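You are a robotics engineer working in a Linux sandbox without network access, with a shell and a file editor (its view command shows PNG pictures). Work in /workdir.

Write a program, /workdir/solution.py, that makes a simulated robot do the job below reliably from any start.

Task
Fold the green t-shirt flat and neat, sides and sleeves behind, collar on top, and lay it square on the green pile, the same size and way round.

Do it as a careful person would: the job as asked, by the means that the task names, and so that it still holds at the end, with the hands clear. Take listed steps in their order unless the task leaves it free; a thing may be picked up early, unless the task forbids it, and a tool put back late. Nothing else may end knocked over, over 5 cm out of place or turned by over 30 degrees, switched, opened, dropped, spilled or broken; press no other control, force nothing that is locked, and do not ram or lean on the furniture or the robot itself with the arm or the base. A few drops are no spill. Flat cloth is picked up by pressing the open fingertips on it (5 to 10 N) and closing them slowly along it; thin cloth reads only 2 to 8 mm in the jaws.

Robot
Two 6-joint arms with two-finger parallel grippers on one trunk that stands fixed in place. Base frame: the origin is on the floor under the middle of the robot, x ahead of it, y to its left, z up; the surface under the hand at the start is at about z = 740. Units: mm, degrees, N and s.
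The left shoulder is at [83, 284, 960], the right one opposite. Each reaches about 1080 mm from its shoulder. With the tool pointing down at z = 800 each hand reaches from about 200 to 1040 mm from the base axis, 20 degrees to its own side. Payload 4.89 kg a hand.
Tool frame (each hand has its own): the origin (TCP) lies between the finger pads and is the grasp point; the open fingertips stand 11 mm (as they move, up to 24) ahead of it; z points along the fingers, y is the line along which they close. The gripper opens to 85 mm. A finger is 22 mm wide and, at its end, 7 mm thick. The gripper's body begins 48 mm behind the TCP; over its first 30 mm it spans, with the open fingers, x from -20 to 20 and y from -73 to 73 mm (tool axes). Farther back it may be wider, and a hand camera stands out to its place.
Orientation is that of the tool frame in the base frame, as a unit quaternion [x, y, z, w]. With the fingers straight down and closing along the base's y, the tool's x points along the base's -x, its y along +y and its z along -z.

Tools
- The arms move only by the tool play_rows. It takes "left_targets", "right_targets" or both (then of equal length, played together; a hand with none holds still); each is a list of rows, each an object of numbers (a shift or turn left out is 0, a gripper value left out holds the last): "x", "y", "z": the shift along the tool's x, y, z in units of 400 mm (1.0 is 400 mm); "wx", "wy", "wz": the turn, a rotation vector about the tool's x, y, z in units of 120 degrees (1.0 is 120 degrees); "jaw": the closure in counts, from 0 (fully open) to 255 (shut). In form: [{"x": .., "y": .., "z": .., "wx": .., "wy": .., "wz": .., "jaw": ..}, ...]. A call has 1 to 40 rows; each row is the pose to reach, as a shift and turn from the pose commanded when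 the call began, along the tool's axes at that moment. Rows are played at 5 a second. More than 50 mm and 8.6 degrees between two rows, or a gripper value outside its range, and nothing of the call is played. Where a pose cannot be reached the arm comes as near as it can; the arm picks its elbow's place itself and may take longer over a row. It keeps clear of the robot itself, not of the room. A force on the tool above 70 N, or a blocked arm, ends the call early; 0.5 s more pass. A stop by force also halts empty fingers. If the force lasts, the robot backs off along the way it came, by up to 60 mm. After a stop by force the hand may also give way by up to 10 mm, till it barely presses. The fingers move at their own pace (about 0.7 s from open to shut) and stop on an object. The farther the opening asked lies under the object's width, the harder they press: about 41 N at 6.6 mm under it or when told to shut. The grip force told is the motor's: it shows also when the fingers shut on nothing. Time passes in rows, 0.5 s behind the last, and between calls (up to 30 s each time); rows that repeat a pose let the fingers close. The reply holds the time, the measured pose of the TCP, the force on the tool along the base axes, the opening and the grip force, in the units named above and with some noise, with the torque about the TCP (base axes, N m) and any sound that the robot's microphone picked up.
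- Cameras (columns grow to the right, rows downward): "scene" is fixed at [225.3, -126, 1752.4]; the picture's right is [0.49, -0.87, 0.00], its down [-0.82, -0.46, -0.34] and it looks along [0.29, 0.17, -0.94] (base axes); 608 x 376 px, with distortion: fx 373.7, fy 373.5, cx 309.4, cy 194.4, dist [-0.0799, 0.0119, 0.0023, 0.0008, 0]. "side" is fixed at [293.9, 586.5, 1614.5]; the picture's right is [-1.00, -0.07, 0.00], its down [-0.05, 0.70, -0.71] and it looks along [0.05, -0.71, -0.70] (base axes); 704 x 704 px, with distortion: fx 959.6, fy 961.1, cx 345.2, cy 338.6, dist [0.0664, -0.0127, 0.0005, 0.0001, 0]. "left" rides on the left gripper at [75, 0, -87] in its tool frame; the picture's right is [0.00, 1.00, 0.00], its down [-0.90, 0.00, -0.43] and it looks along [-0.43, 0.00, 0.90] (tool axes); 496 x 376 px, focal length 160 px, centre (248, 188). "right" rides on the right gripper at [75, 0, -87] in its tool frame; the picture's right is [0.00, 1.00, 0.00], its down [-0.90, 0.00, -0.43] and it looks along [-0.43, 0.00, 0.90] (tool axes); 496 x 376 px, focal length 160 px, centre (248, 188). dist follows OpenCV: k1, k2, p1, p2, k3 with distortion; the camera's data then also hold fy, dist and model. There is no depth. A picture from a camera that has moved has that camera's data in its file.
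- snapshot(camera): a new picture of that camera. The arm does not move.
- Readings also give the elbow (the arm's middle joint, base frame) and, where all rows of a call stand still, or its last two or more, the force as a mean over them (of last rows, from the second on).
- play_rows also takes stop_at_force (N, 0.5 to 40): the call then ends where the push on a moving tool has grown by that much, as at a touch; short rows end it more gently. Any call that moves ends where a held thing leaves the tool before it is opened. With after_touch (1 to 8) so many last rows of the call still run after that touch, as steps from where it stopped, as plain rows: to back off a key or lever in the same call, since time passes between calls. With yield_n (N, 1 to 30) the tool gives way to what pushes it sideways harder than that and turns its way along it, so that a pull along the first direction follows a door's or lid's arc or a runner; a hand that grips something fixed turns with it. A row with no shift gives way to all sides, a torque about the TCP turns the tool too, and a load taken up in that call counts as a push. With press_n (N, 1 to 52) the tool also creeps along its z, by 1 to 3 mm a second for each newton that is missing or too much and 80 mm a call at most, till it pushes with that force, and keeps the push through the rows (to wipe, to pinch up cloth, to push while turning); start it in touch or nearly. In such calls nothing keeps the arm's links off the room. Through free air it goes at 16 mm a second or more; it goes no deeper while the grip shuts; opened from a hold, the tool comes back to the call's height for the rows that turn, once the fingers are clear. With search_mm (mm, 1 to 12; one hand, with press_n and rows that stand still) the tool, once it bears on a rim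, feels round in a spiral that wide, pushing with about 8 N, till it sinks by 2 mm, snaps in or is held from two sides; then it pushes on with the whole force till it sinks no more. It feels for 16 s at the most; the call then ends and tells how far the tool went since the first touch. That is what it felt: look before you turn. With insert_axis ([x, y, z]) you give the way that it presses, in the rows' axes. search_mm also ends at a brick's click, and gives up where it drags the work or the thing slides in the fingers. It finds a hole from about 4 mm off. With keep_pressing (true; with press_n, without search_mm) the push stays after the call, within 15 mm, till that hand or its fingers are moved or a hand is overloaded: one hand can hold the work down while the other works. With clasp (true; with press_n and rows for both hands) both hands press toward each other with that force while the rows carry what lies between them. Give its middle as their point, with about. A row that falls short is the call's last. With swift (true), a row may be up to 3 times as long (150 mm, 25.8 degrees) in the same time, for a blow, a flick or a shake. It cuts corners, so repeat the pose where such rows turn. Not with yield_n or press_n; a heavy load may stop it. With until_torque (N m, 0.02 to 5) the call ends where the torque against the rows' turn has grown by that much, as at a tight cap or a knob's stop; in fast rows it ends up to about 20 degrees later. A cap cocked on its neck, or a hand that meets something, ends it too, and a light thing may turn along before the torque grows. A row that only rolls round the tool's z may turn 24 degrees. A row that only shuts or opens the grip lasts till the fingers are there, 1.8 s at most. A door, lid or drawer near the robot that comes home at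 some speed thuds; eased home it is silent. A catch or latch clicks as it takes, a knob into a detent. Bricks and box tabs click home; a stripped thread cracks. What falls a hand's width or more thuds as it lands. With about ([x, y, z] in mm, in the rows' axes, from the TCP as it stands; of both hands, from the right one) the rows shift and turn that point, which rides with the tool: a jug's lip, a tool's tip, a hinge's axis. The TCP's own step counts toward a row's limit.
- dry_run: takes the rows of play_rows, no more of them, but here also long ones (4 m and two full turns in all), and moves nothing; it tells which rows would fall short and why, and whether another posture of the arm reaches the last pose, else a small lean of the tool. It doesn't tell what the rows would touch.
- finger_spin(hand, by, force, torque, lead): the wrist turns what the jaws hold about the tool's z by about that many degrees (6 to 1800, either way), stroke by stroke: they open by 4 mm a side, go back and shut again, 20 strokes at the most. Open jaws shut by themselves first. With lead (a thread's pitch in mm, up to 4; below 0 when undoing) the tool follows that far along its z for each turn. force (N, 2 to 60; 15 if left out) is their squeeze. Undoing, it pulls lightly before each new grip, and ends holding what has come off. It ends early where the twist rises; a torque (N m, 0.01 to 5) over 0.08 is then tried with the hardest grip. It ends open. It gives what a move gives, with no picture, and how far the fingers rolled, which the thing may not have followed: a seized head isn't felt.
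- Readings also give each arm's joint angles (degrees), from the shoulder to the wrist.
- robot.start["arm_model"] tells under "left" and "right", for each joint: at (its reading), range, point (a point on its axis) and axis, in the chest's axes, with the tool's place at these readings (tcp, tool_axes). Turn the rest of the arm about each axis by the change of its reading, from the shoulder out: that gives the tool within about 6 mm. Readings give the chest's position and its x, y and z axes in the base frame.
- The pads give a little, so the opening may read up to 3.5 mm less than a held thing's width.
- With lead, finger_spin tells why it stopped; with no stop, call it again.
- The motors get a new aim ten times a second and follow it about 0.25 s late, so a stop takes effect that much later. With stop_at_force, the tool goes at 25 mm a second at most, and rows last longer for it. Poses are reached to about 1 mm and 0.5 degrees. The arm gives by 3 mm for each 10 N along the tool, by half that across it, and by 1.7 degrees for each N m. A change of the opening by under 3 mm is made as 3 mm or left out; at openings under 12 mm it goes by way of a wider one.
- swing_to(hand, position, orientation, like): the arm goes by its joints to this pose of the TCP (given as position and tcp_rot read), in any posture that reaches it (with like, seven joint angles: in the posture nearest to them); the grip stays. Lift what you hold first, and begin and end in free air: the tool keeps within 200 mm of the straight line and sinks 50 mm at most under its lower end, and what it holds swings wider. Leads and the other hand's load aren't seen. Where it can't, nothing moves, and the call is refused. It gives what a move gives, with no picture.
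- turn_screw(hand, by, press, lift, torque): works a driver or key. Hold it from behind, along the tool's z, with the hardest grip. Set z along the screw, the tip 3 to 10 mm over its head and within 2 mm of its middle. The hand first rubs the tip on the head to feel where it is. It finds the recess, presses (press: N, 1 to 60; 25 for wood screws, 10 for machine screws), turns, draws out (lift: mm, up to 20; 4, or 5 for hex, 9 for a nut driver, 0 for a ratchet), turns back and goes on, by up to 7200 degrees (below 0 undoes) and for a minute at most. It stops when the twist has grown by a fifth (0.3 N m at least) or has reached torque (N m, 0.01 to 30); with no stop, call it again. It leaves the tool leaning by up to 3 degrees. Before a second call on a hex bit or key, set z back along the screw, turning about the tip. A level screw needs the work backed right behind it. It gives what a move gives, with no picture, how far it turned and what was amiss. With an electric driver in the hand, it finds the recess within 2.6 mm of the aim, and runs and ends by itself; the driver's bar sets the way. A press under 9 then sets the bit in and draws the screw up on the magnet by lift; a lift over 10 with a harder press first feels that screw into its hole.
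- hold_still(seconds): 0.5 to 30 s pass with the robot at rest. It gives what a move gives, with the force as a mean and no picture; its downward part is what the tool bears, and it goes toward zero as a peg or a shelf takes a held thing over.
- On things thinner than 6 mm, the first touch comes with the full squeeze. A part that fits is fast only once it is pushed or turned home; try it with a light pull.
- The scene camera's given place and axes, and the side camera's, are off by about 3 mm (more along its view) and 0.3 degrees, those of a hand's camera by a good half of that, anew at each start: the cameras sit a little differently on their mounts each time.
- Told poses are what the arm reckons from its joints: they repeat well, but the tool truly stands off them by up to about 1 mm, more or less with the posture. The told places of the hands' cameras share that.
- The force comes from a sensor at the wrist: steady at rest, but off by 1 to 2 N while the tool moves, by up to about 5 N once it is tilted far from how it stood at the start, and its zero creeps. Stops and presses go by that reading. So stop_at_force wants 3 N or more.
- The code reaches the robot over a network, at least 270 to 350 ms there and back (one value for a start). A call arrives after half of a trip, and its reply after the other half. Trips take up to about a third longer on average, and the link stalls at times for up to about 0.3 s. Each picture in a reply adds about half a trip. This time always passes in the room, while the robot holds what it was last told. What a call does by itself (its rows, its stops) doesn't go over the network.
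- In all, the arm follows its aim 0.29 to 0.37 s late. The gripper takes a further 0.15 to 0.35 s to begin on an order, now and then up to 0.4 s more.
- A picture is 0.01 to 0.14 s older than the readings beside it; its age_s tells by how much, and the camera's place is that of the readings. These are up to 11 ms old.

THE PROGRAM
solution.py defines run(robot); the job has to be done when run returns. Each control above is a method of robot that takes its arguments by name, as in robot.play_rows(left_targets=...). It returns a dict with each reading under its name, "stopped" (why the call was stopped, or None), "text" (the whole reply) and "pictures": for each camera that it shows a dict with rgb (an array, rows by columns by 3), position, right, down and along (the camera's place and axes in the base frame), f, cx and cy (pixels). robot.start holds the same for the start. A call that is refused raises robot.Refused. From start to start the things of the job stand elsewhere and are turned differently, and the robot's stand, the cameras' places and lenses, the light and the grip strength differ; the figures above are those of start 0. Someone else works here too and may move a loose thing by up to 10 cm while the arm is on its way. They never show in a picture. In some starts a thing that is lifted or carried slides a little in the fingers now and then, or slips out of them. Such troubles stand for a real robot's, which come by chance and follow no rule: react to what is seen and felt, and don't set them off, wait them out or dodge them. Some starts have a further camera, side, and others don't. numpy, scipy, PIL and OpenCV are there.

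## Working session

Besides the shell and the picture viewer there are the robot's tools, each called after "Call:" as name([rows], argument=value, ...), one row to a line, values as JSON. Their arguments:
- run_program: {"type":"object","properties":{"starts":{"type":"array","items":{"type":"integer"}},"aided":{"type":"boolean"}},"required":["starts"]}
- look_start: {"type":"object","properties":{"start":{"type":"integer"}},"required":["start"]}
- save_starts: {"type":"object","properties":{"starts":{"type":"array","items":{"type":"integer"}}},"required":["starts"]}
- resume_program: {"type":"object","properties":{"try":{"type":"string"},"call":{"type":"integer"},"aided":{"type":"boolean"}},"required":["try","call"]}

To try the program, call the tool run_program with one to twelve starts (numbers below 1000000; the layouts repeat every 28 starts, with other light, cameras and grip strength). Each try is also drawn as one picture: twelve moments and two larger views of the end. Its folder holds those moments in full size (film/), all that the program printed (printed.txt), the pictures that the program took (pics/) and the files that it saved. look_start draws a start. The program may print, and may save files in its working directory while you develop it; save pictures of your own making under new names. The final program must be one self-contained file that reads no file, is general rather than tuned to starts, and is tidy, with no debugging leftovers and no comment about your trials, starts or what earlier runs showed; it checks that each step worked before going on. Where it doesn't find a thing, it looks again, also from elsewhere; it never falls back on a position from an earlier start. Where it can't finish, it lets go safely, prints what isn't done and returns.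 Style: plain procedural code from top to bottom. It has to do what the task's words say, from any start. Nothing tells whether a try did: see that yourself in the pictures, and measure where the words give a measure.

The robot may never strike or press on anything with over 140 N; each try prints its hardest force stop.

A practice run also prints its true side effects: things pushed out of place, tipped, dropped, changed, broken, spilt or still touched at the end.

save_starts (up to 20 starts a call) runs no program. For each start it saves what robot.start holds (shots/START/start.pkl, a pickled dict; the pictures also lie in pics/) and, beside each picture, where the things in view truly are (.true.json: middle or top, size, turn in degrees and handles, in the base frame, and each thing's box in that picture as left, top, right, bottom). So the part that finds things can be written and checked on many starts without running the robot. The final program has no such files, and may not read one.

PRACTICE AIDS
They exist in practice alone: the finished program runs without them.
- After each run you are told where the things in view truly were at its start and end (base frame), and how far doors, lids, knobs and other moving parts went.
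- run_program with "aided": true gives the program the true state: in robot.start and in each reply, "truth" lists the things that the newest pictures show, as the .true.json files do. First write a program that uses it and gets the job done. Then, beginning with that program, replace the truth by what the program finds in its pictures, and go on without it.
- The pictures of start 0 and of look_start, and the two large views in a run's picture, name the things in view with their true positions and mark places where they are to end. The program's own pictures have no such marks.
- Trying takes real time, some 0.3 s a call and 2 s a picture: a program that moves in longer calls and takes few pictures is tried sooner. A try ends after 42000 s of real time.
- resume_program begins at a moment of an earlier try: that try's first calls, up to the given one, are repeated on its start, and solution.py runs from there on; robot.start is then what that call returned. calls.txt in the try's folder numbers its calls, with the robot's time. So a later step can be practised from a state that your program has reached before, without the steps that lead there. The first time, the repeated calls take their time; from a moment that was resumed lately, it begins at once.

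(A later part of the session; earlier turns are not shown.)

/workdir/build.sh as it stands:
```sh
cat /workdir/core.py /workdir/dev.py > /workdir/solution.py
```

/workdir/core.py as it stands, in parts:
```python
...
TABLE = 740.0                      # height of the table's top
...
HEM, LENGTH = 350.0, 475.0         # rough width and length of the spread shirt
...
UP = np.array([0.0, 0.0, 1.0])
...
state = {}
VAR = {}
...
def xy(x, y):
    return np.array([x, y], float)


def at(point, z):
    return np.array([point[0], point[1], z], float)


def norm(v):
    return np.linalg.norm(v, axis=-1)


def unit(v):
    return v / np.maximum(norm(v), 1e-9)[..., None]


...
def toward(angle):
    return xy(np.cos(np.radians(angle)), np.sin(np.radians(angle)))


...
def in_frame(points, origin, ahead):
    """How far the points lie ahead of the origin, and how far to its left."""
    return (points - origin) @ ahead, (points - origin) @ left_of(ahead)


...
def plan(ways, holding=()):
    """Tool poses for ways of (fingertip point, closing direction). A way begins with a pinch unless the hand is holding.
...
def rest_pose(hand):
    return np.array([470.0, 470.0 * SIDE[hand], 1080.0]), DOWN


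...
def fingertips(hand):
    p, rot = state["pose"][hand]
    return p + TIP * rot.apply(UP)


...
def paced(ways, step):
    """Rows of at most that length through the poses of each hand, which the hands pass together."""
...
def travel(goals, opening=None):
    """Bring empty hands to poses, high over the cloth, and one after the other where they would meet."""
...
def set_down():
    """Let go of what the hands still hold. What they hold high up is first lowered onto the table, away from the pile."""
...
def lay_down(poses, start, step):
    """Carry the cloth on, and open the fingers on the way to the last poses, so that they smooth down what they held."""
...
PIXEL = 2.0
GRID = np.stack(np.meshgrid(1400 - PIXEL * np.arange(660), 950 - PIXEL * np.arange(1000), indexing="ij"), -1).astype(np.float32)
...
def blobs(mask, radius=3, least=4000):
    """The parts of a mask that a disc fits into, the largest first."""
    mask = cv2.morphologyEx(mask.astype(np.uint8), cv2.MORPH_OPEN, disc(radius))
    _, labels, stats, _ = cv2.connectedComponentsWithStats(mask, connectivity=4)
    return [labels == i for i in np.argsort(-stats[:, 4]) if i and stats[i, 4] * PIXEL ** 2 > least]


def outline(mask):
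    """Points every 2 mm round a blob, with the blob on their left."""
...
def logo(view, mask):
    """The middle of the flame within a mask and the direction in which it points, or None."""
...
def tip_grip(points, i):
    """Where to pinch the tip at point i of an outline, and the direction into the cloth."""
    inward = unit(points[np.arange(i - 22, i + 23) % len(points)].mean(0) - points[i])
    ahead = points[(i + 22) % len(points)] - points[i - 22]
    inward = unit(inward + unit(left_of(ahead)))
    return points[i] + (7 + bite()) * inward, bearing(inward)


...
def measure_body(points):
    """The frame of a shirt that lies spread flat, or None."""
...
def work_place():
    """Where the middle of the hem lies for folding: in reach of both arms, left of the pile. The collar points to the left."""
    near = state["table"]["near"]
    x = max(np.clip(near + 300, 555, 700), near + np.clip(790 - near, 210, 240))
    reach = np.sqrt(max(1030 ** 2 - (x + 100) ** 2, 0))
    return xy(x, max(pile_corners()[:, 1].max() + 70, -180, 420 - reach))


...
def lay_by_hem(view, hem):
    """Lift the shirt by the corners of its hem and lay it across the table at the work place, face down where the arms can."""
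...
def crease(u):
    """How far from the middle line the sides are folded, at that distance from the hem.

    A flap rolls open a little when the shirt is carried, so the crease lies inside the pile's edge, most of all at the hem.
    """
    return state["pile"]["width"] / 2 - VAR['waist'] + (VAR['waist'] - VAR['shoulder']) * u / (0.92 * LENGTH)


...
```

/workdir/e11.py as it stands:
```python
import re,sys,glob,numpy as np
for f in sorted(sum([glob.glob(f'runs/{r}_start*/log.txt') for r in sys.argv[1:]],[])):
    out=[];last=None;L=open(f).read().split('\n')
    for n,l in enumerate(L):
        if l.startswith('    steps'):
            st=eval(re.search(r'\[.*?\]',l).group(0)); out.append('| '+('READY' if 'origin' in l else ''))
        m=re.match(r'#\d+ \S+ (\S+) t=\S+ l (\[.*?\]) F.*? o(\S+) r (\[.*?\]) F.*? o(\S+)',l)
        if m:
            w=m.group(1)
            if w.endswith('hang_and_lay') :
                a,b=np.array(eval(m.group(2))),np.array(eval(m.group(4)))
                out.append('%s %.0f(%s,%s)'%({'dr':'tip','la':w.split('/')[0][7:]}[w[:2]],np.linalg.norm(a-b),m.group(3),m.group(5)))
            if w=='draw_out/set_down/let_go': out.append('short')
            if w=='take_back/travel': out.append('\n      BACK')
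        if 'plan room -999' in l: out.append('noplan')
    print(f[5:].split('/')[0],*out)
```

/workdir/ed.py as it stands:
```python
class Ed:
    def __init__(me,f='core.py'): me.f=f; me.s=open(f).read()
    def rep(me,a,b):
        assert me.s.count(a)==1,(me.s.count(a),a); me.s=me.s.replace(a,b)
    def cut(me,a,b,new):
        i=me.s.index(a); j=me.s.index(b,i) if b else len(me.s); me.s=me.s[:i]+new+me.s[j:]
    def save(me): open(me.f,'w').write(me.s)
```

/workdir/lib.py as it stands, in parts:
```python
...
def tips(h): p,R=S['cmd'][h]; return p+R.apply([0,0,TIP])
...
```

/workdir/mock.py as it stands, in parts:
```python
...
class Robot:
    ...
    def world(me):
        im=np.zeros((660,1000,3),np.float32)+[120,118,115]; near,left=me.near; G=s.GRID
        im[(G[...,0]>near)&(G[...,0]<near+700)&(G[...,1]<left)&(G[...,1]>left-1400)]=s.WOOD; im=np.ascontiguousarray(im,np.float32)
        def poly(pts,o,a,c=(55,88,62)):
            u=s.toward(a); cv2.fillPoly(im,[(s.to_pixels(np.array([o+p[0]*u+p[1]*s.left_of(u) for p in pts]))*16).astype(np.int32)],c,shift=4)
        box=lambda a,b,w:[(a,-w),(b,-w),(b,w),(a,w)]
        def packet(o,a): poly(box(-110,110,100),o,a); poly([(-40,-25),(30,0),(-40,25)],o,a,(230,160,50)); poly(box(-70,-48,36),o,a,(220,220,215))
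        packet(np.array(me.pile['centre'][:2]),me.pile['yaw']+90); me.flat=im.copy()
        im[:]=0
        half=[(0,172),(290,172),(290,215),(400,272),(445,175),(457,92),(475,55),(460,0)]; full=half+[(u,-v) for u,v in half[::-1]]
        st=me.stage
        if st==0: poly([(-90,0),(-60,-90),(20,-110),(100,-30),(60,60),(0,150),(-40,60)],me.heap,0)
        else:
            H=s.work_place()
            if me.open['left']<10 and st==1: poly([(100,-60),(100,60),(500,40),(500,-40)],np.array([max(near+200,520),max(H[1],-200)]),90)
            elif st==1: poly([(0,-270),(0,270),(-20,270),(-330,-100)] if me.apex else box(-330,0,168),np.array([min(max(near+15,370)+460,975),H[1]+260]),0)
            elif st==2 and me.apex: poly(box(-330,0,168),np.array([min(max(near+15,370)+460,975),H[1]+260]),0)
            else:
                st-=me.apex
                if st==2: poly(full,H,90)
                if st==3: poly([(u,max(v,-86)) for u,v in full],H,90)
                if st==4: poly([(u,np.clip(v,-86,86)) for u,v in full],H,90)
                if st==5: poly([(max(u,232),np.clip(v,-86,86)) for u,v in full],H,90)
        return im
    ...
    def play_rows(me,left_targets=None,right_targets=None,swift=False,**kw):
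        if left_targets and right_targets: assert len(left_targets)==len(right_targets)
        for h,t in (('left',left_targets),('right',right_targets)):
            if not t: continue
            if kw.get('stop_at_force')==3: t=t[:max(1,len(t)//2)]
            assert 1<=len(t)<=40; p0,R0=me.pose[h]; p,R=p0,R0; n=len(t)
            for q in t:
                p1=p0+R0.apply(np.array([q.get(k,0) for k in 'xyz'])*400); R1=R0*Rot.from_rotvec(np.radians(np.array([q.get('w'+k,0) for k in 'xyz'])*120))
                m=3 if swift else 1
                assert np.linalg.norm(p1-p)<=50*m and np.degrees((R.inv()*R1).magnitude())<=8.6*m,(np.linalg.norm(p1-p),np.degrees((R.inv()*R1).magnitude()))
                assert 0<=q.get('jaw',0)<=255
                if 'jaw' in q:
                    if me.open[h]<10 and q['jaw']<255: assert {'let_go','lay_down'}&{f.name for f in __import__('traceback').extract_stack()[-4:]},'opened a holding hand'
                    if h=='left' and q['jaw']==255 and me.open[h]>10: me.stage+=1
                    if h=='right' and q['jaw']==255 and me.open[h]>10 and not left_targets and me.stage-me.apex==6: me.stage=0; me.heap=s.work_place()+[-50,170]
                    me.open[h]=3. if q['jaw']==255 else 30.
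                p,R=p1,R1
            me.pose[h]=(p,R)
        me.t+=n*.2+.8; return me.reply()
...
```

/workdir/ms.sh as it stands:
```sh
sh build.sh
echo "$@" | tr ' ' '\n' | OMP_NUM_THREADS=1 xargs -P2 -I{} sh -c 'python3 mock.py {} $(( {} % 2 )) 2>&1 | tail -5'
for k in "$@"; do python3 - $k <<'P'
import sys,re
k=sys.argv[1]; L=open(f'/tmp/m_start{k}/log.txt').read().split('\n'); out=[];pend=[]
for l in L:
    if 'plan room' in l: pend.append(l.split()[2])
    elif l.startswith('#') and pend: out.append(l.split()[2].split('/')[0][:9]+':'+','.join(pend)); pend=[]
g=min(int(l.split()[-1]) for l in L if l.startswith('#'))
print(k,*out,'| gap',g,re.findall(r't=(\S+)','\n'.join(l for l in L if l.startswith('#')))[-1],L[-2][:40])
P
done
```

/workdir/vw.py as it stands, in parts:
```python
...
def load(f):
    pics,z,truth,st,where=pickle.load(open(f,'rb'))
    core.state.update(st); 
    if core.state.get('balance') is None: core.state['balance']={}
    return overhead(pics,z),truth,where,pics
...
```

```bash
cd /workdir; cat > edit15.py <<'E'
from ed import Ed
e=Ed()
e.rep('''    tracks = paced({hand: way[-1] for hand, way in poses.items()}, 13)
''','''    ends = {}
    for hand, way in poses.items():                # fingers that lean would drag the cloth along, so they go less far
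        p, (end, rot) = way[-2][-1][0], way[-1][-1]
        ends[hand] = [(p + (end - p) * rot.apply(UP)[2] ** 2, rot)]
    tracks = paced(ends, 13)
''')
e.cut('''    bars = blobs(view["white"]''','''def spot_pile''','''    near, blue = mask & (norm(GRID - flame) < 115) & ~view["wood"], view["image"][..., 2]
    letters = GRID[near & (blue > 1.5 * np.median(blue[near]))]
    return (flame, unit(flame - letters.mean(0))) if len(letters) * PIXEL ** 2 > 1000 else None


''')
e.rep('''def fit_body(''','''def collar_tips(points, origin, ahead):
    """The foremost points of an outline on either side of a middle line."""
    u, v = in_frame(points, origin, ahead)
    return np.array([points[np.argmax(np.where(abs(v * way - 60) < 45, u, 0))] for way in (1, -1)])


def fit_body(''')
e.rep('''        collar = [points[np.argmax(np.where(abs(v * way - 60) < 45, u, 0))] for way in (1, -1)]
''','''        collar = collar_tips(points, origin, ahead)
''')
e.rep("(u > 60) & (u < 220) & (v * way > 0)","(u > 30) & (u < 130) & (v * way > 0)")
e.rep("waist = origin + ahead * 140","waist = origin + ahead * 80")
e.rep("unit(np.mean(collar, 0) - waist)","unit(collar.mean(0) - waist)")
e.rep("length=(np.mean(collar, 0) - origin)","length=(collar.mean(0) - origin)")
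e.rep('''    low, high = [origin + ahead * u + out * (crease(u) + 5 * way) for u in (0, LENGTH)]     # the upper flap draws tighter
''','''    low, high = origin + out * (crease(0) + VAR['low'] * way), origin + ahead * LENGTH + out * (crease(LENGTH) + 7 * way)  # the upper flap draws tighter
''')
e.rep("VAR['foldwipe'] * inward","12 * inward")
# unreachable hem
e.rep('''    of lays that the arms can follow is taken. spans has the width when lifted and the one expected. Inward is given when
    the hands take an edge, not tips.
''','''    of lays that the arms can follow is taken. spans has the width when lifted and the one expected. Inward is given when
    the hands take an edge, not tips. Returns whether the shirt was laid down, or None where the arms can't do it.
''')
e.rep('''    _, poses, lay = best
''','''    room, poses, lay = best
    if room < -45 and not holding:
        return None
''')
e.rep('''    if hem and steps[-3:] != ["hem"] * 3:
        steps.append("hem")
        lay_by_hem(view, hem)
        return None
''','''    if hem and steps[-3:] != ["hem"] * 3 and lay_by_hem(view, hem) is not None:
        steps.append("hem")
        return None
''')
# short hang
e.rep('''    if mask is None:
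        set_down()
        return None
    points = outline(mask)
    grip, inward = tip_grip(points, np.argmax(np.where''','''    if mask is None:               # it hangs from a fold, too short to trail: laid back, its lowest tip is the next one taken
        travel({"right": rest_pose("right")})
        back = [(at((x, y + aside), TABLE + z), -90) for aside, z in ((460, 470), (410, 340), (170, 150), (40, 22), (25, 22))]
        lay_down(plan({"left": [(fingertips("left"), -90)] + back}, ["left"])[0], 1, 48)
        return None
    points = outline(mask)
    grip, inward = tip_grip(points, np.argmax(np.where''')
# transfer
e.rep("range(-VAR['drag'], 61, 15)","range(0, 61, 15)")
e.rep('''(final + pile["ahead"] * out, top + z, goal)''','''(final + toward(goal - 90 + VAR['aim']) * out, top + z, goal)''')
e.cut('''    offsets, size = np.array(in_frame(outline(part)''','''def take_back''','''    if not (there and mark):
        return there, False
    points, size = outline(part), xy(pile["length"], pile["width"])
    offsets = np.array(in_frame(points, pile["centre"], pile["ahead"]))
    low, high = offsets.min(1), offsets.max(1)
    collar = in_frame(collar_tips(points, *mark).mean(0), pile["centre"], pile["ahead"])
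    within = (np.maximum(high, -low) < size / 2 + 28).all() and (high - low < size + [37, 30]).all()
    centred = abs(collar[1] - (low[1] + high[1]) / 2) < 25 and norm(mark[0] - pile["flame"]) < 40
    print('    inspect', low, high, size, collar, mark[0] - pile['flame'], mark[1] @ pile['ahead'])
    return True, bool(within and centred and mark[1] @ pile["ahead"] > 0.9)


''')
e.save()
E
python edit15.py; cat > e18.py <<'E'
import glob,pickle,sys,re,numpy as np
from vw import *
for f in sorted(sum([glob.glob(f'runs/{r}_start*/log.txt') for r in sys.argv[1:]],[])):
  d=f[:-8]; log=open(f).read()
  for v in re.findall(r'view (v\d+) after call \d+ inspect',log):
    view2,truth,_,_=load(f'{d}/{v}.pkl'); pile=state['pile']; c,a=pile['centre'],pile['ahead']
    part=min(blobs(view2['cloth'],3,25000),key=lambda p:norm(GRID[p].mean(0)-c)); m=logo(view2,part)
    t=[x for x in truth if x['name']=='green t-shirt'][0]; nu,nv=in_frame(np.array(t['neck'][:2]),c,a); pts=outline(part); u,v=in_frame(pts,c,a)
    print(d[5:],'true %3.0f'%nv,m and 'est %3.0f  mid %3.0f dot %.2f flame %.0f'%(in_frame(collar_tips(pts,*m).mean(0),c,a)[1],(v.min()+v.max())/2,m[1]@a,norm(m[0]-pile['flame'])))
E
python e18.py 013 014; cat > e17.py <<'E'
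import pickle,numpy as np
from core import *
R=[]
for name,row,pile in pickle.load(open('folds.pkl','rb')):
    pts,t=row[0]; b=measure_body(pts)
    if not b: print(name,'rejected'); continue
    hem=np.array(t['own_corners'][:2])[:,:2]; neck=np.array(t['neck'][:2]); o=hem.mean(0); a=unit(neck-o)
    b1=fit_body(row[1][0],b['origin'],b['ahead'],b['width']); b2=fit_body(row[2][0],b1['origin'],b1['ahead'],b1['width'])
    r=[b['width']]
    for x in (b,b1,b2): r+=[in_frame(x['origin'],o,a)[1],in_frame(x['origin']+LENGTH*x['ahead'],o,a)[1]]
    R.append(r); print('%-12s'%name,*['%5.1f'%x for x in r])
R=np.array(R); np.set_printoptions(precision=1,suppress=True,linewidth=200); print(np.nanmean(R,0)); print(np.nanstd(R,0))
E
python e17.py
```

```text
013_start37 true  -5 est  -6  mid -10 dot 0.99 flame 4
013_start38 true  26 est   9  mid   0 dot 1.00 flame 3
013_start40 true -16 est -18  mid  -1 dot 0.98 flame 11
013_start46 true -20 est -49  mid  -1 dot 0.98 flame 19
013_start49 true  -8 est -23  mid  -4 dot 0.98 flame 2
013_start52 true   7 est   7  mid   1 dot 1.00 flame 5
013_start53 true  -5 est -14  mid   2 dot 1.00 flame 13
013_start54 true  11 est  11  mid   6 dot 1.00 flame 8
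013_start55 true -41 est -54  mid  -2 dot 0.98 flame 13
013_start58 true  16 est  12  mid   8 dot 1.00 flame 6
014_start56 true -28 est -30  mid  -7 dot 0.98 flame 35
014_start56 true   5 est   4  mid  -1 dot 1.00 flame 5
014_start57 true -37 est -39  mid  -1 dot 0.96 flame 16
014_start61 true -25 est -29  mid   3 dot 0.98 flame 26
014_start63 true  -4 est  -6  mid  -6 dot 1.00 flame 19
014_start64 true -16 est -17  mid  -5 dot 0.99 flame 19
014_start67 true -13 est -17  mid  -7 dot 1.00 flame 20
014_start68 true  -9 est -10  mid -10 dot 1.00 flame 19
014_start69 true -17 est -21  mid  -2 dot 0.99 flame 29
014_start69 true   5 est   0  mid   8 dot 1.00 flame 23
014_start70 true -28 est -29  mid   1 dot 0.98 flame 33
014_start72 true -21 est -20  mid  -4 dot 0.99 flame 21
014_start72 true  17 est  19  mid  -1 dot 1.00 flame 22
014_start76 true -21 est -26  mid  -2 dot 0.99 flame 26
014_start79 true  15 est  18  mid   7 dot 1.00 flame 7
014_start79 true   5 est   8  mid   8 dot 1.00 flame 12
012_start39 rejected
012_start41  328.4 -13.3  -5.6 -20.9  -4.9 -11.6  -0.9
012_start42 rejected
012_start43  344.7   8.6  -1.2   0.6  -7.0  18.4  -4.0
012_start44 rejected
012_start47  345.0   8.9   0.8   1.4  -4.2  21.6  -2.1
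012_start48  346.3   2.0  -3.9  -7.5  -6.0  10.1  -4.1
012_start51  334.3  11.0   3.6   6.5   5.1  20.2   4.3
012_start59  342.2   9.5  -3.7   4.6  -3.7  11.7  -1.6
012_start62 rejected
013_start37  345.9   4.3  -4.6  -2.7  -6.1   6.5  -1.8
013_start40  344.5  14.0  -1.9   4.9  -6.9  26.9  -6.8
013_start46  354.1   8.4  -5.0  -0.3  -9.8  14.1  -9.9
013_start49  344.2  17.6  -5.4   8.7  -8.7  37.1  -7.6
013_start50  344.3   2.3  -3.1  -5.6  -4.4   9.4  -3.9
013_start52  348.2   2.7  -1.9  -5.2  -3.5   9.3  -1.8
013_start53  346.4   5.2  -7.2  -1.9  -8.3  15.0 -10.2
013_start54  346.9   7.2   0.1   2.1  -2.9  19.4  -2.2
013_start55  343.1  -2.4  -2.0  -4.3  -4.6   6.6  -4.8
013_start58  346.0  13.5  -1.8   3.4  -6.7  19.8  -6.7
013_start60  337.2   5.2   0.9   0.4  -3.2  26.8  -4.0
014_start56  326.2  21.8  -5.3  18.7  -3.1  29.3  -1.7
014_start56  336.5   2.2  -1.5   2.0  -4.2  14.9  -4.6
014_start61  346.5   9.6   1.1   7.2   0.5  24.2   3.5
014_start63  351.8  10.3  -4.2   5.3  -3.3  17.9  -2.3
014_start64  348.0   8.9  -5.7   5.2  -9.4  23.0 -10.4
014_start67  350.6   5.6  -3.2  -5.1  -9.1  14.7  -7.9
014_start68  341.8   6.3  -7.2   0.2  -8.2  16.8  -8.7
014_start69  348.2  11.2  -1.8  -0.9  -2.6  19.0   1.9
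014_start69  348.4  13.2  -2.4   6.1  -2.8  28.8   2.2
014_start70  344.3   7.7  -3.7   1.4  -7.9  16.9  -5.0
014_start72  342.4  11.6  -6.5   9.6  -8.4  22.2  -8.5
014_start72  344.2   5.2   0.1  -2.6  -1.3   4.5  -2.2
014_start76  350.6   8.7  -3.8   0.3  -6.1  19.5  -6.4
014_start79  348.1   9.8  -8.0   0.0  -8.8  15.4  -7.5
[344.2   7.6  -3.    1.   -5.2  17.   -4.1]
[6.1 6.1 2.7 6.6 3.2 8.9 3.9]
```

```bash
cd /workdir; python - <<'E'
from ed import Ed
e=Ed('mock.py')
e.rep("me.stage=0; me.heap=s.work_place()+[-50,170]","me.stage=0; me.short=1; me.heap=s.work_place()+[-50,170]\n                    if h=='left' and me.short and me.stage==1 and q['jaw']<255 and me.open[h]<10: me.stage=me.short=0")
e.rep("            if me.open['left']<10 and st==1:","            if me.short: pass\n            elif me.open['left']<10 and st==1:")
e.rep("    apex=0\n","    apex=short=0\n")
e.save()
E
cat > variants.py <<'E'
L = [107, 97, 87, 111, 109, 90, 85, 88, 93, 99, 102, 110]
i = L.index(k) if k in L else k
VAR.update(steps=11, redo=True, waist=18, shoulder=17, depth=43, low=[-3, -8][i % 2], aim=[0, 2][i // 2 % 2],
           second=dict(once=True, low=[-8, -3][i % 2]))
E
time sh ms.sh 23 13 3 27 25 6 1 4 9 15 18 26; grep -A3 "plan room" /tmp/m_start23/log.txt | grep -B1 -A2 "draw_out/lay_down" | head
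```

```text
23 draw_out:27 draw_out:36 lay_by_he:18 lay_by_he:18 fold_side:60 fold_side:60 fold_hem:24 carry_to_:6 take_back:48 draw_out:28 draw_out:80 draw_out:28 draw_out:36 lay_by_he:18 lay_by_he:18 fold_side:60 fold_side:60 fold_hem:24 carry_to_:7 | gap 6 466.4 The shirt lies folded on the pile.
13 draw_out:35 draw_out:20 lay_by_he:15 lay_by_he:15 fold_side:24 fold_side:60 fold_hem:20 carry_to_:-4 take_back:22 draw_out:35 draw_out:41 draw_out:35 draw_out:20 lay_by_he:15 lay_by_he:15 fold_side:23 fold_side:60 fold_hem:20 carry_to_:-4 | gap 15 455.8 The shirt lies folded on the pile.
3 draw_out:28 draw_out:36 lay_by_he:18 lay_by_he:20 fold_side:60 fold_side:60 fold_hem:23 carry_to_:3 take_back:49 draw_out:28 draw_out:80 draw_out:28 draw_out:36 lay_by_he:18 lay_by_he:20 fold_side:60 fold_side:60 fold_hem:23 carry_to_:3 | gap 1 461.0 The shirt lies folded on the pile.
27 draw_out:22 draw_out:61 lay_by_he:19 lay_by_he:19 fold_side:20 fold_side:60 fold_hem:23 carry_to_:20 take_back:21 draw_out:18 draw_out:80 draw_out:18 draw_out:61 lay_by_he:19 lay_by_he:19 fold_side:20 fold_side:60 fold_hem:23 carry_to_:20 | gap 15 463.6 Not done: the shirt is on the pile, but 
25 draw_out:17 draw_out:29 lay_by_he:18 lay_by_he:18 fold_side:18 fold_side:60 fold_hem:20 carry_to_:18 take_back:20 draw_out:19 draw_out:80 draw_out:19 draw_out:29 lay_by_he:18 lay_by_he:18 fold_side:18 fold_side:60 fold_hem:20 carry_to_:18 | gap 11 462.8 The shirt lies folded on the pile.
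6 draw_out:20 draw_out:22 lay_by_he:13 fold_side:20 fold_side:60 fold_hem:18 carry_to_:-48,-35,-22,-9,4 take_back:18 draw_out:21 draw_out:32 draw_out:21 draw_out:22 lay_by_he:13 fold_side:21 fold_side:60 fold_hem:18 carry_to_:-48,-35,-22,-9,4 take_back:18 | gap 12 402.4 Not done: once.
1 draw_out:30 draw_out:20 lay_by_he:17 lay_by_he:19 fold_side:28 fold_side:29 fold_hem:23 carry_to_:20 take_back:90 draw_out:30 draw_out:80 draw_out:30 draw_out:20 lay_by_he:17 lay_by_he:19 fold_side:28 fold_side:29 fold_hem:21 carry_to_:20 | gap 7 457.6 Not done: the shirt is on the pile, but 
4 draw_out:19 draw_out:36 lay_by_he:19 fold_side:60 fold_side:60 fold_hem:24 carry_to_:19 take_back:47 draw_out:27 draw_out:80 draw_out:27 draw_out:36 lay_by_he:19 fold_side:60 fold_side:60 fold_hem:24 carry_to_:19 | gap 13 394.4 The shirt lies folded on the pile.
9 draw_out:20 draw_out:36 lay_by_he:20 lay_by_he:16 fold_side:60 fold_side:47 fold_hem:24 carry_to_:25 take_back:101 draw_out:20 draw_out:80 draw_out:20 draw_out:36 lay_by_he:18 lay_by_he:16 fold_side:60 fold_side:47 fold_hem:24 carry_to_:25 | gap 14 461.4 Not done: the shirt is on the pile, but 
15 draw_out:40 draw_out:43 lay_by_he:-999,-24,3,17 lay_by_he:-999,-24,3,17 fold_side:60 fold_side:18 fold_hem:23 carry_to_:23 take_back:20 draw_out:22 draw_out:80 draw_out:40 draw_out:36 lay_by_he:-999,-24,3,17 lay_by_he:-999,-24,3,17 fold_side:60 fold_side:20 fold_hem:21 carry_to_:23 | gap 24 447.4 The shirt lies folded on the pile.
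18 draw_out:28 draw_out:30 lay_by_he:18 fold_side:60 fold_side:25 fold_hem:21 carry_to_:23 take_back:46 draw_out:17 draw_out:80 draw_out:17 draw_out:30 lay_by_he:18 fold_side:60 fold_side:25 fold_hem:23 carry_to_:23 | gap 16 387.4 The shirt lies folded on the pile.
26 draw_out:19 draw_out:22 lay_by_he:18 fold_side:28 fold_side:47 fold_hem:24 carry_to_:18 take_back:101 draw_out:20 draw_out:80 draw_out:20 draw_out:22 lay_by_he:16 fold_side:28 fold_side:45 fold_hem:24 carry_to_:18 | gap 8 394.6 The shirt lies folded on the pile.
      left [(130, 0, 3), (130, 0, 0), (130, 0, 6), (130, 0, 29), (62, 0, 38), (62, 0, 39)]
#135 [18s] draw_out/lay_down/carry/carry t=258.2 l [550.0, -140.0, 786.0] F[0, 0, 0] o3.0 r [470.0, -470.0, 1080.0] F[0, 0, 0] o30.0 gap 241
#136 [18s] draw_out/lay_down t=259.8 l [550.0, -155.0, 786.0] F[0, 0, 0] o30.0 r [470.0, -470.0, 1080.0] F[0, 0, 0] o30.0 gap 227
--
    plan room 28 
real	3m43.172s
user	7m1.330s
sys	0m4.254s
```

```bash
cd /workdir; sh build.sh; cp core.py core_015.py
```

```text
(no output)
```

Call:
run_program(starts=[107,97,87,111,109,90,85,88,93,99,102,110], aided=true)

```text
start 107: the program ran to its end; ended at 628 s after 241 calls; force stops 0; side effects: none; picture: runs/015_start107/film.png
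truly, at the start (base frame, mm): green t-shirt middle [535.0, -173.0, 766.0], its own corners (two of the hem, then the upper outer ends) [[480.0, -197.0, 746.0], [506.0, -150.0, 742.0], [545.0, -206.0, 741.0], [531.0, -27.0, 747.0]], the middle of its top edge [574.0, -134.0, 742.0], 21% lying open; folded green t-shirt middle [582.0, -604.0, 771.0], turned -71.0 degrees; folded green t-shirt middle [584.0, -606.0, 750.0], turned -73.0 degrees
truly, at the end (base frame, mm): green t-shirt middle [581.0, -607.0, 796.0], its own corners (two of the hem, then the upper outer ends) [[656.0, -520.0, 793.0], [689.0, -625.0, 787.0], [611.0, -552.0, 799.0], [646.0, -654.0, 809.0]], the middle of its top edge [701.0, -575.0, 782.0], 25% lying open; folded green t-shirt middle [582.0, -604.0, 771.0], turned -71.0 degrees; folded green t-shirt middle [584.0, -606.0, 750.0], turned -73.0 degrees

start 97: the program ran to its end; ended at 596 s after 233 calls; force stops 0; side effects: none; picture: runs/015_start97/film.png
truly, at the start (base frame, mm): green t-shirt middle [720.0, 30.0, 766.0], its own corners (two of the hem, then the upper outer ends) [[661.0, 21.0, 746.0], [698.0, 60.0, 742.0], [721.0, -5.0, 741.0], [755.0, 172.0, 747.0]], the middle of its top edge [768.0, 57.0, 742.0], 20% lying open; folded green t-shirt middle [777.0, -309.0, 771.0], turned -107.0 degrees; folded green t-shirt middle [773.0, -316.0, 750.0], turned -110.0 degrees
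truly, at the end (base frame, mm): green t-shirt middle [779.0, -309.0, 798.0], its own corners (two of the hem, then the upper outer ends) [[885.0, -293.0, 784.0], [853.0, -369.0, 785.0], [825.0, -392.0, 798.0], [805.0, -351.0, 804.0]], the middle of its top edge [900.0, -339.0, 773.0], 25% lying open

start 87: the program ran to its end; ended at 602 s after 243 calls; force stops 0; side effects: none; picture: runs/015_start87/film.png
truly, at the start (base frame, mm): green t-shirt middle [592.0, -86.0, 766.0], its own corners (two of the hem, then the upper outer ends) [[537.0, -110.0, 746.0], [563.0, -62.0, 742.0], [602.0, -119.0, 741.0], [589.0, 60.0, 747.0]], the middle of its top edge [631.0, -47.0, 742.0], 20% lying open; folded green t-shirt middle [620.0, -555.0, 771.0], turned -79.0 degrees; folded green t-shirt middle [623.0, -556.0, 750.0], turned -81.0 degrees
truly, at the end (base frame, mm): green t-shirt middle [611.0, -561.0, 797.0], its own corners (two of the hem, then the upper outer ends) [[688.0, -489.0, 787.0], [724.0, -592.0, 791.0], [652.0, -629.0, 786.0], [677.0, -557.0, 798.0]], the middle of its top edge [736.0, -555.0, 783.0], 28% lying open; folded green t-shirt middle [620.0, -555.0, 771.0], turned -79.0 degrees; folded green t-shirt middle [623.0, -556.0, 750.0], turned -81.0 degrees

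start 111: the program ran to its end; ended at 760 s after 293 calls; force stops 0; side effects: none; picture: runs/015_start111/film.png
truly, at the start (base frame, mm): green t-shirt middle [606.0, -108.0, 766.0], its own corners (two of the hem, then the upper outer ends) [[546.0, -107.0, 746.0], [589.0, -75.0, 742.0], [602.0, -143.0, 741.0], [663.0, 26.0, 747.0]], the middle of its top edge [658.0, -89.0, 742.0], 20% lying open; folded green t-shirt middle [641.0, -443.0, 771.0], turned -96.0 degrees; folded green t-shirt middle [638.0, -456.0, 750.0], turned -98.0 degrees
truly, at the end (base frame, mm): green t-shirt middle [650.0, -445.0, 795.0], its own corners (two of the hem, then the upper outer ends) [[773.0, -395.0, 780.0], [738.0, -522.0, 788.0], [708.0, -521.0, 807.0], [672.0, -500.0, 801.0]], the middle of its top edge [769.0, -437.0, 780.0], 27% lying open; folded green t-shirt middle [641.0, -443.0, 771.0], turned -96.0 degrees; folded green t-shirt middle [638.0, -456.0, 750.0], turned -98.0 degrees

start 109: the program ran to its end; ended at 665 s after 261 calls; force stops 0; side effects: none; picture: runs/015_start109/film.png
truly, at the start (base frame, mm): green t-shirt middle [681.0, 86.0, 766.0], its own corners (two of the hem, then the upper outer ends) [[625.0, 65.0, 746.0], [654.0, 111.0, 742.0], [690.0, 52.0, 741.0], [686.0, 232.0, 747.0]], the middle of its top edge [723.0, 122.0, 742.0], 20% lying open; folded green t-shirt middle [759.0, -379.0, 771.0], turned -84.0 degrees; folded green t-shirt middle [761.0, -383.0, 750.0], turned -86.0 degrees
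truly, at the end (base frame, mm): green t-shirt middle [750.0, -380.0, 797.0], its own corners (two of the hem, then the upper outer ends) [[824.0, -329.0, 790.0], [854.0, -427.0, 794.0], [791.0, -366.0, 788.0], [797.0, -413.0, 811.0]], the middle of its top edge [881.0, -370.0, 781.0], 27% lying open; folded green t-shirt middle [759.0, -379.0, 771.0], turned -84.0 degrees; folded green t-shirt middle [761.0, -383.0, 750.0], turned -86.0 degrees

start 90: the program ran to its end; ended at 500 s after 199 calls; force stops 0; side effects: none; picture: runs/015_start90/film.png
truly, at the start (base frame, mm): green t-shirt middle [801.0, 141.0, 766.0], its own corners (two of the hem, then the upper outer ends) [[756.0, 101.0, 746.0], [766.0, 154.0, 742.0], [821.0, 112.0, 741.0], [753.0, 279.0, 747.0]], the middle of its top edge [827.0, 190.0, 742.0], 20% lying open
truly, at the end (base frame, mm): green t-shirt middle [745.0, 107.0, 779.0], its own corners (two of the hem, then the upper outer ends) [[811.0, 151.0, 742.0], [718.0, 93.0, 741.0], [713.0, 11.0, 741.0], [791.0, 107.0, 770.0]], the middle of its top edge [780.0, 106.0, 769.0], 15% lying open

start 85: the program ran to its end; ended at 754 s after 291 calls; force stops 0; side effects: none; picture: runs/015_start85/film.png
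truly, at the start (base frame, mm): green t-shirt middle [366.0, -85.0, 766.0], its own corners (two of the hem, then the upper outer ends) [[306.0, -88.0, 746.0], [347.0, -53.0, 742.0], [363.0, -120.0, 741.0], [414.0, 53.0, 747.0]], the middle of its top edge [416.0, -63.0, 742.0], 20% lying open; folded green t-shirt middle [428.0, -357.0, 771.0], turned -75.0 degrees; folded green t-shirt middle [430.0, -358.0, 750.0], turned -78.0 degrees
truly, at the end (base frame, mm): green t-shirt middle [426.0, -351.0, 795.0], its own corners (two of the hem, then the upper outer ends) [[496.0, -251.0, 784.0], [550.0, -407.0, 792.0], [522.0, -398.0, 798.0], [491.0, -362.0, 808.0]], the middle of its top edge [530.0, -288.0, 781.0], 28% lying open; folded green t-shirt middle [428.0, -357.0, 771.0], turned -75.0 degrees; folded green t-shirt middle [430.0, -358.0, 750.0], turned -78.0 degrees

start 88: the program ran to its end; ended at 584 s after 228 calls; force stops 0; side effects: none; picture: runs/015_start88/film.png
truly, at the start (base frame, mm): green t-shirt middle [555.0, -35.0, 766.0], its own corners (two of the hem, then the upper outer ends) [[504.0, -67.0, 746.0], [523.0, -16.0, 742.0], [570.0, -67.0, 741.0], [530.0, 109.0, 747.0]], the middle of its top edge [588.0, 9.0, 742.0], 20% lying open; folded green t-shirt middle [586.0, -389.0, 771.0], turned -82.0 degrees; folded green t-shirt middle [589.0, -392.0, 750.0], turned -85.0 degrees
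truly, at the end (base frame, mm): green t-shirt middle [632.0, 76.0, 749.0], its own corners (two of the hem, then the upper outer ends) [[629.0, -177.0, 751.0], [647.0, -164.0, 759.0], [611.0, 202.0, 763.0], [580.0, 195.0, 762.0]], the middle of its top edge [638.0, 299.0, 742.0], 43% lying open; folded green t-shirt middle [586.0, -389.0, 771.0], turned -82.0 degrees; folded green t-shirt middle [589.0, -392.0, 750.0], turned -85.0 degrees

start 93: the program ran to its end; ended at 659 s after 253 calls; force stops 0; side effects: none; picture: runs/015_start93/film.png
truly, at the start (base frame, mm): green t-shirt middle [474.0, -42.0, 766.0], its own corners (two of the hem, then the upper outer ends) [[415.0, -43.0, 746.0], [457.0, -9.0, 742.0], [471.0, -77.0, 741.0], [527.0, 94.0, 747.0]], the middle of its top edge [526.0, -22.0, 742.0], 21% lying open; folded green t-shirt middle [457.0, -395.0, 771.0], turned -93.0 degrees; folded green t-shirt middle [454.0, -406.0, 750.0], turned -95.0 degrees
truly, at the end (base frame, mm): green t-shirt middle [455.0, -394.0, 795.0], its own corners (two of the hem, then the upper outer ends) [[556.0, -350.0, 795.0], [556.0, -451.0, 788.0], [506.0, -358.0, 789.0], [487.0, -464.0, 797.0]], the middle of its top edge [572.0, -391.0, 783.0], 26% lying open; folded green t-shirt middle [457.0, -395.0, 771.0], turned -93.0 degrees; folded green t-shirt middle [454.0, -406.0, 750.0], turned -95.0 degrees

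start 99: the program ran to its end; ended at 550 s after 212 calls; force stops 0; side effects: none; picture: runs/015_start99/film.png
truly, at the start (base frame, mm): green t-shirt middle [472.0, 232.0, 766.0], its own corners (two of the hem, then the upper outer ends) [[414.0, 217.0, 746.0], [446.0, 260.0, 742.0], [477.0, 198.0, 741.0], [490.0, 377.0, 747.0]], the middle of its top edge [517.0, 265.0, 742.0], 20% lying open; folded green t-shirt middle [500.0, -120.0, 771.0], turned -75.0 degrees; folded green t-shirt middle [503.0, -122.0, 750.0], turned -77.0 degrees
truly, at the end (base frame, mm): green t-shirt middle [553.0, 315.0, 748.0], its own corners (two of the hem, then the upper outer ends) [[705.0, 77.0, 752.0], [433.0, 63.0, 742.0], [479.0, 384.0, 741.0], [642.0, 474.0, 766.0]], the middle of its top edge [518.0, 521.0, 745.0], 76% lying open

start 102: the program ran to its end; ended at 697 s after 262 calls; force stops 0; side effects: none; picture: runs/015_start102/film.png
truly, at the start (base frame, mm): green t-shirt middle [427.0, 59.0, 766.0], its own corners (two of the hem, then the upper outer ends) [[385.0, 15.0, 746.0], [391.0, 69.0, 742.0], [449.0, 32.0, 741.0], [366.0, 192.0, 747.0]], the middle of its top edge [448.0, 110.0, 742.0], 20% lying open; folded green t-shirt middle [485.0, -265.0, 771.0], turned -82.0 degrees; folded green t-shirt middle [487.0, -267.0, 750.0], turned -84.0 degrees
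truly, at the end (base frame, mm): green t-shirt middle [555.0, 169.0, 749.0], its own corners (two of the hem, then the upper outer ends) [[616.0, -72.0, 744.0], [496.0, -76.0, 744.0], [510.0, 242.0, 741.0], [650.0, 325.0, 762.0]], the middle of its top edge [513.0, 375.0, 747.0], 71% lying open; folded green t-shirt middle [484.0, -265.0, 771.0], turned -82.0 degrees; folded green t-shirt middle [487.0, -267.0, 750.0], turned -84.0 degrees

start 110: the program ran to its end; ended at 600 s after 239 calls; force stops 0; side effects: none; picture: runs/015_start110/film.png
truly, at the start (base frame, mm): green t-shirt middle [406.0, -15.0, 766.0], its own corners (two of the hem, then the upper outer ends) [[347.0, -16.0, 746.0], [389.0, 18.0, 742.0], [403.0, -50.0, 741.0], [459.0, 121.0, 747.0]], the middle of its top edge [458.0, 5.0, 742.0], 20% lying open; folded green t-shirt middle [523.0, -392.0, 771.0], turned -84.0 degrees; folded green t-shirt middle [526.0, -397.0, 750.0], turned -87.0 degrees
truly, at the end (base frame, mm): green t-shirt middle [525.0, -398.0, 796.0], its own corners (two of the hem, then the upper outer ends) [[624.0, -334.0, 793.0], [628.0, -441.0, 799.0], [597.0, -418.0, 796.0], [567.0, -458.0, 799.0]], the middle of its top edge [640.0, -389.0, 788.0], 26% lying open; folded green t-shirt middle [523.0, -392.0, 771.0], turned -84.0 degrees; folded green t-shirt middle [526.0, -397.0, 750.0], turned -87.0 degrees
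```

```bash
cd /workdir; ls runs | tail -13; diff core.py core_015.py && echo same; python e11.py 015; python e4.py 015 107 97 87 111 109 90 85 88 93 99 102 110; grep -h "inspect \[\|verdict" runs/015_start*/log.txt
```

```text
015_start102
015_start107
015_start109
015_start110
015_start111
015_start85
015_start87
015_start88
015_start90
015_start93
015_start97
015_start99
mock
same
015_start102 |  tip 497(2.4,2.7) |  hem 345(3.2,2.4) |  hem 353(1.9,2.4) | READY 
      BACK |  |  hem 420(2.7,1.9) |  tip 433(4.3,3.2) |  hem 227(1.9,5.1) |  tip 495(4.3,4.1) |  hem 353(2.7,1.9) |  hem 356(2.7,1.9) | 
015_start107 |  tip 486(2.3,5.9) |  hem 344(3.3,2.3) | READY 
      BACK |  |  hem 420(2.6,2.6) |  tip 486(4.3,5.0) |  apex 503(3.3,4.0) |  hem 334(2.6,2.3) | READY
015_start109 |  tip 490(2.4,3.1) |  hem 331(2.7,2.0) | READY 
      BACK |  |  tip 574(3.1,3.7) |  apex 515(3.1,2.4) |  hem 347(2.0,1.7) |  tip 471(2.4,4.1) |  hem 335(3.1,2.7) | READY
015_start110 |  tip 502(2.7,3.6) |  hem 342(3.6,2.7) | READY 
      BACK |  |  tip 488(4.8,4.0) |  apex 515(3.1,2.3) |  hem 340(2.7,2.7) |  hem 337(2.7,3.1) | READY
015_start111 |  tip 453(2.4,4.4) |  hem 288(2.4,2.8) |  tip 522(2.8,3.6) |  hem 349(2.8,2.0) |  hem 353(2.8,3.2) | READY 
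      BACK |  |  tip 529(3.2,4.0) |  apex 501(2.4,3.2) |  hem 341(2.0,1.6) |  hem 343(2.8,2.4) | READY
015_start85 |  tip 468(2.4,3.6) |  hem 324(2.0,2.4) | READY 
      BACK |  tip 386(3.2,3.6) |  hem 314(1.6,1.6) |  hem 328(2.4,3.6) |  hem 336(2.8,3.6) |  tip 545(3.6,2.8) |  apex 427(3.6,3.2) |  hem 332(2.4,3.6) |  hem 332(3.2,2.8) | READY
015_start87 |  tip 494(2.3,4.0) |  apex 420(3.6,3.3) |  hem 415(4.0,2.6) |  tip 464(5.0,3.6) |  apex 413(4.0,2.6) | READY 
      BACK |  tip 456(6.9,4.3) |  hem 330(2.0,3.3) | READY
015_start88 |  tip 469(2.5,4.3) |  hem 347(1.9,1.6) | READY 
      BACK |  |  tip 408(4.0,4.0) |  apex 436(3.7,1.9) |  apex 503(2.5,4.0) |  hem 349(2.8,1.9) |  hem 348(2.5,2.5) | READY
015_start90 |  tip 464(2.4,3.5) |  hem 340(2.8,2.8) | READY 
      BACK |  tip 434(4.9,3.8) |  hem 335(2.8,3.5) | READY 
      BACK
015_start93 |  tip 504(2.5,3.5) |  apex 419(3.5,2.0) |  hem 350(4.0,3.2) | READY 
      BACK |  |  tip 509(2.8,3.2) |  apex 516(2.8,2.5) |  hem 353(2.5,2.5) |  hem 343(3.5,2.8) | READY
015_start97 |  tip 492(2.1,3.2) |  hem 346(3.2,2.1) | READY 
      BACK |  |  tip 486(4.4,3.2) |  hem 348(3.2,2.5) |  hem 348(2.5,2.5) | READY
015_start99 |  tip 459(2.4,4.9) |  noplan hem 335(3.5,3.1) |  hem 345(3.1,3.1) |  hem 354(3.1,3.1) |  tip 441(3.5,3.1) |  noplan hem 323(3.5,3.1) |  noplan hem 337(3.5,2.8) |  hem 340(3.1,3.5) |  tip 444(2.4,2.8) |  noplan hem 338(3.1,3.1) |  noplan hem 333(3.5,2.8) | 
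107 1 wa18 sh17 de43 lo-3 ai0 | packet L 229 W 184 ptp 238 190 top 38.0 | u -121 122 v -106 114 W 220 o ('7.6', '6.9') mid (-3, 2) hem [(101, 54), (92, -64)] neck (120, -7) top 45
107 2 wa18 sh17 de43 lo-8 ai0 | packet L 229 W 182 ptp 242 188 top 39.0 | u -124 131 v -111 97 W 209 o ('7.6', '7.3') mid (-2, -3) hem [(97, 55), (94, -55)] neck (122, -11) top 42
97 1 wa18 sh17 de43 lo-8 ai0 | packet L 229 W 183 ptp 242 192 top 46.0 | u -120 129 v -116 101 W 217 o ('7.2', '8.0') mid (-4, -3) hem [(79, 39), (89, -64)] neck (121, -30) top 41
97 2 wa18 sh17 de43 lo-3 ai0 | packet L 228 W 172 ptp 238 189 top 47.0 | u -117 129 v -99 97 W 196 o ('8.0', '6.1') mid (2, 1) hem [(99, 47), (90, -35)] neck (126, 7) top 43
87 1 wa18 sh17 de43 lo-3 ai2 | packet L 238 W 193 ptp 244 205 top 41.0 | u -138 122 v -104 116 W 220 o ('10.6', '6.9') mid (-17, 13) hem [(57, 36), (65, -92)] neck (117, 17) top 42
87 2 wa18 sh17 de43 lo-8 ai2 | packet L 230 W 190 ptp 235 194 top 48.0 | u -134 118 v -115 112 W 227 o ('8.2', '7.9') mid (-10, -4) hem [(79, 52), (95, -56)] neck (114, -22) top 40
111 1 wa18 sh17 de43 lo-8 ai2 | packet L 234 W 180 ptp 244 197 top 46.0 | u -119 129 v -99 115 W 215 o ('7.2', '6.8') mid (-2, 4) hem [(104, 71), (83, -48)] neck (122, 29) top 42
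111 2 wa18 sh17 de43 lo-3 ai2 | packet L 232 W 180 ptp 247 188 top 43.0 | u -113 133 v -110 112 W 222 o ('7.6', '6.8') mid (9, -1) hem [(126, 62), (105, -68)] neck (127, 19) top 37
109 1 wa18 sh17 de43 lo-3 ai0 | packet L 236 W 200 ptp 245 209 top 44.0 | u -129 126 v -120 115 W 235 o ('7.5', '8.2') mid (-8, 1) hem [(78, 65), (88, -78)] neck (123, -18) top 38
109 2 wa18 sh17 de43 lo-8 ai0 | packet L 229 W 190 ptp 235 200 top 43.0 | u -137 123 v -109 103 W 212 o ('8.8', '7.1') mid (-9, 0) hem [(70, 43), (89, -58)] neck (122, -4) top 40
90 1 wa18 sh17 de43 lo-8 ai0 | packet L 232 W 191 ptp 240 203 top 46.0 | u -133 105 v -119 116 W 235 o ('7.7', '6.3') mid (-10, -4) hem [(60, 87), (48, -70)] neck (92, -8) top 52
90 2 wa18 sh17 de43 lo-3 ai0 | packet L 230 W 181 ptp 237 192 top 51.0 | u -122 121 v -113 130 W 243 o ('7.7', '7.7') mid (-2, 2) hem [(85, 82), (71, -78)] neck (115, 2) top 41
85 1 wa18 sh17 de43 lo-3 ai2 | packet L 227 W 182 ptp 236 196 top 42.0 | u -133 118 v -105 109 W 215 o ('7.6', '7.6') mid (-10, 1) hem [(80, 60), (80, -67)] neck (117, 12) top 39
85 2 wa18 sh17 de43 lo-8 ai2 | packet L 233 W 172 ptp 240 192 top 47.0 | u -129 125 v -106 129 W 235 o ('7.6', '6.4') mid (0, 6) hem [(93, 85), (105, -80)] neck (116, 40) top 34
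88 1 wa18 sh17 de43 lo-8 ai2 | packet L 226 W 190 ptp 239 202 top 46.0 | u -131 125 v -108 100 W 208 o ('7.8', '7.1') mid (-12, -1) hem [(87, 23), (86, -34)] neck (121, -8) top 39
88 2 wa18 sh17 de43 lo-3 ai2 | 
93 1 wa18 sh17 de43 lo-3 ai0 | packet L 238 W 174 ptp 242 182 top 41.0 | u -117 125 v -114 100 W 214 o ('8.0', '6.8') mid (4, -3) hem [(106, 15), (112, -106)] neck (118, 5) top 44
93 2 wa18 sh17 de43 lo-8 ai0 | packet L 239 W 179 ptp 246 190 top 37.0 | u -123 123 v -106 105 W 211 o ('8.5', '8.0') mid (-2, 1) hem [(97, 50), (102, -51)] neck (115, 10) top 35
102 1 wa18 sh17 de43 lo-3 ai2 | packet L 232 W 188 ptp 239 193 top 37.0 | u -124 116 v -101 121 W 223 o ('7.6', '6.8') mid (-8, 4) hem [(93, 48), (96, -63)] neck (107, 21) top 38
110 1 wa18 sh17 de43 lo-8 ai2 | packet L 233 W 195 ptp 240 201 top 42.0 | u -113 143 v -136 105 W 242 o ('7.6', '8.0') mid (10, -8) hem [(92, 47), (108, -105)] neck (134, -20) top 38
110 2 wa18 sh17 de43 lo-3 ai2 | packet L 240 W 177 ptp 244 185 top 43.0 | u -119 127 v -113 106 W 219 o ('8.0', '7.6') mid (1, -6) hem [(107, 47), (99, -60)] neck (117, -9) top 45
    inspect [-120.82  -99.32] [119.96 123.77] [232.33 210.55] (118.14478673752228, 23.380314895777328) [ 1.65 -3.9 ] 0.9810368187540921
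    verdict True True
    inspect [-117.37 -102.8 ] [126.25 117.91] [231.09 209.63] (124.14657987467403, -4.289524914570933) [ 16.8  -11.87] 0.9995888365878796
    verdict True True
    inspect [-120.89 -108.19] [135.02 100.87] [232.12 210.  ] (128.60224539833874, -8.970751249700887) [13.01 -8.71] 0.9946901103582402
    verdict True True
    inspect [-124.37 -116.28] [131.91 119.66] [231.49 208.51] (127.08859936855548, -17.569582604050893) [ 13.71 -13.27] 0.9922148406085353
    verdict True True
    inspect [-131.87 -104.7 ] [128.73 108.06] [231.69 209.7 ] (126.3271026175684, -1.0028340510869003) [ 19.69 -14.39] 0.9993403811033651
    verdict True True
    inspect [-111.85 -133.18] [145.11 108.79] [232.14 210.05] (141.31212505281823, -17.420311043171093) [ 28.77 -21.69] 0.9955930012696576
    verdict True False
    inspect [-118.12 -109.73] [129.95 109.34] [231.6  209.59] (127.68723721791928, -7.345992595608869) [17.18 -7.04] 0.9983663984960844
    verdict True True
    inspect [-117.01  -98.86] [131.81 116.46] [231.18 209.24] (127.48856766414916, 32.07392195253965) [17.24 16.07] 0.9987096249170482
    verdict True True
    inspect [-111.35 -109.17] [135.94 113.21] [231.01 209.39] (134.7566265697457, 20.631663717176234) [26.09  5.68] 0.9985126112025635
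    verdict True True
    inspect [-127.35 -104.84] [124.7  110.56] [230.99 208.99] (123.81899262490735, 15.05935839907772) [6.31 5.07] 0.9999861230080186
    verdict True True
    inspect [-124.34 -104.73] [133.13 130.51] [230.99 209.13] (120.62111186000551, 29.603190003537932) [13.72 23.45] 0.9902683672001736
    verdict True True
    inspect [-133.86 -100.88] [126.62 120.1 ] [232.48 210.63] (121.75653447405054, 17.58877486900727) [13.55 12.49] 0.9992493349991738
    verdict True True
    inspect [-131.2  -111.18] [122.71 116.66] [231.57 210.24] (118.88330108336521, -18.788161498814084) [20.42 -8.35] 0.9892061397001346
    verdict True True
    inspect [-128.21 -103.49] [129.04 105.2 ] [232.44 209.84] (126.98946685825658, -4.846481984704955) [ 7.63 -3.94] 0.9980307364684401
    verdict True True
    inspect [-130.62 -116.11] [108.8  119.16] [234.09 210.47] (107.5408727765489, -6.597172957285142) [ 14.51 -15.36] 0.9999997971091563
    verdict True True
    inspect [-119.92 -110.01] [124.2 133.6] [234.78 211.16] (120.98844822961628, 8.306458285519335) [ 8.62 -6.9 ] 0.9999734383755343
    verdict True False
    inspect [-114.1  -111.09] [128.37 103.83] [231.13 209.96] (126.03714848335896, -10.442327630038157) [12.58  7.46] 0.9952202797675795
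    verdict True True
    inspect [-120.44 -103.41] [126.88 108.1 ] [231.35 209.94] (121.95926625093826, 13.070861424084114) [12.2  -1.26] 0.9991696582910796
    verdict True True
    inspect [-118.5  -115.22] [130.85 102.56] [231.42 208.92] (124.21079032932275, -29.090862259277245) [  2.62 -27.62] 0.984185173968454
    verdict True True
    inspect [-116.24  -97.78] [132.17  98.79] [230.72 208.66] (131.12049214405585, 9.480102362893362) [ 19.1  -19.07] 0.9995122608819114
    verdict True True
```

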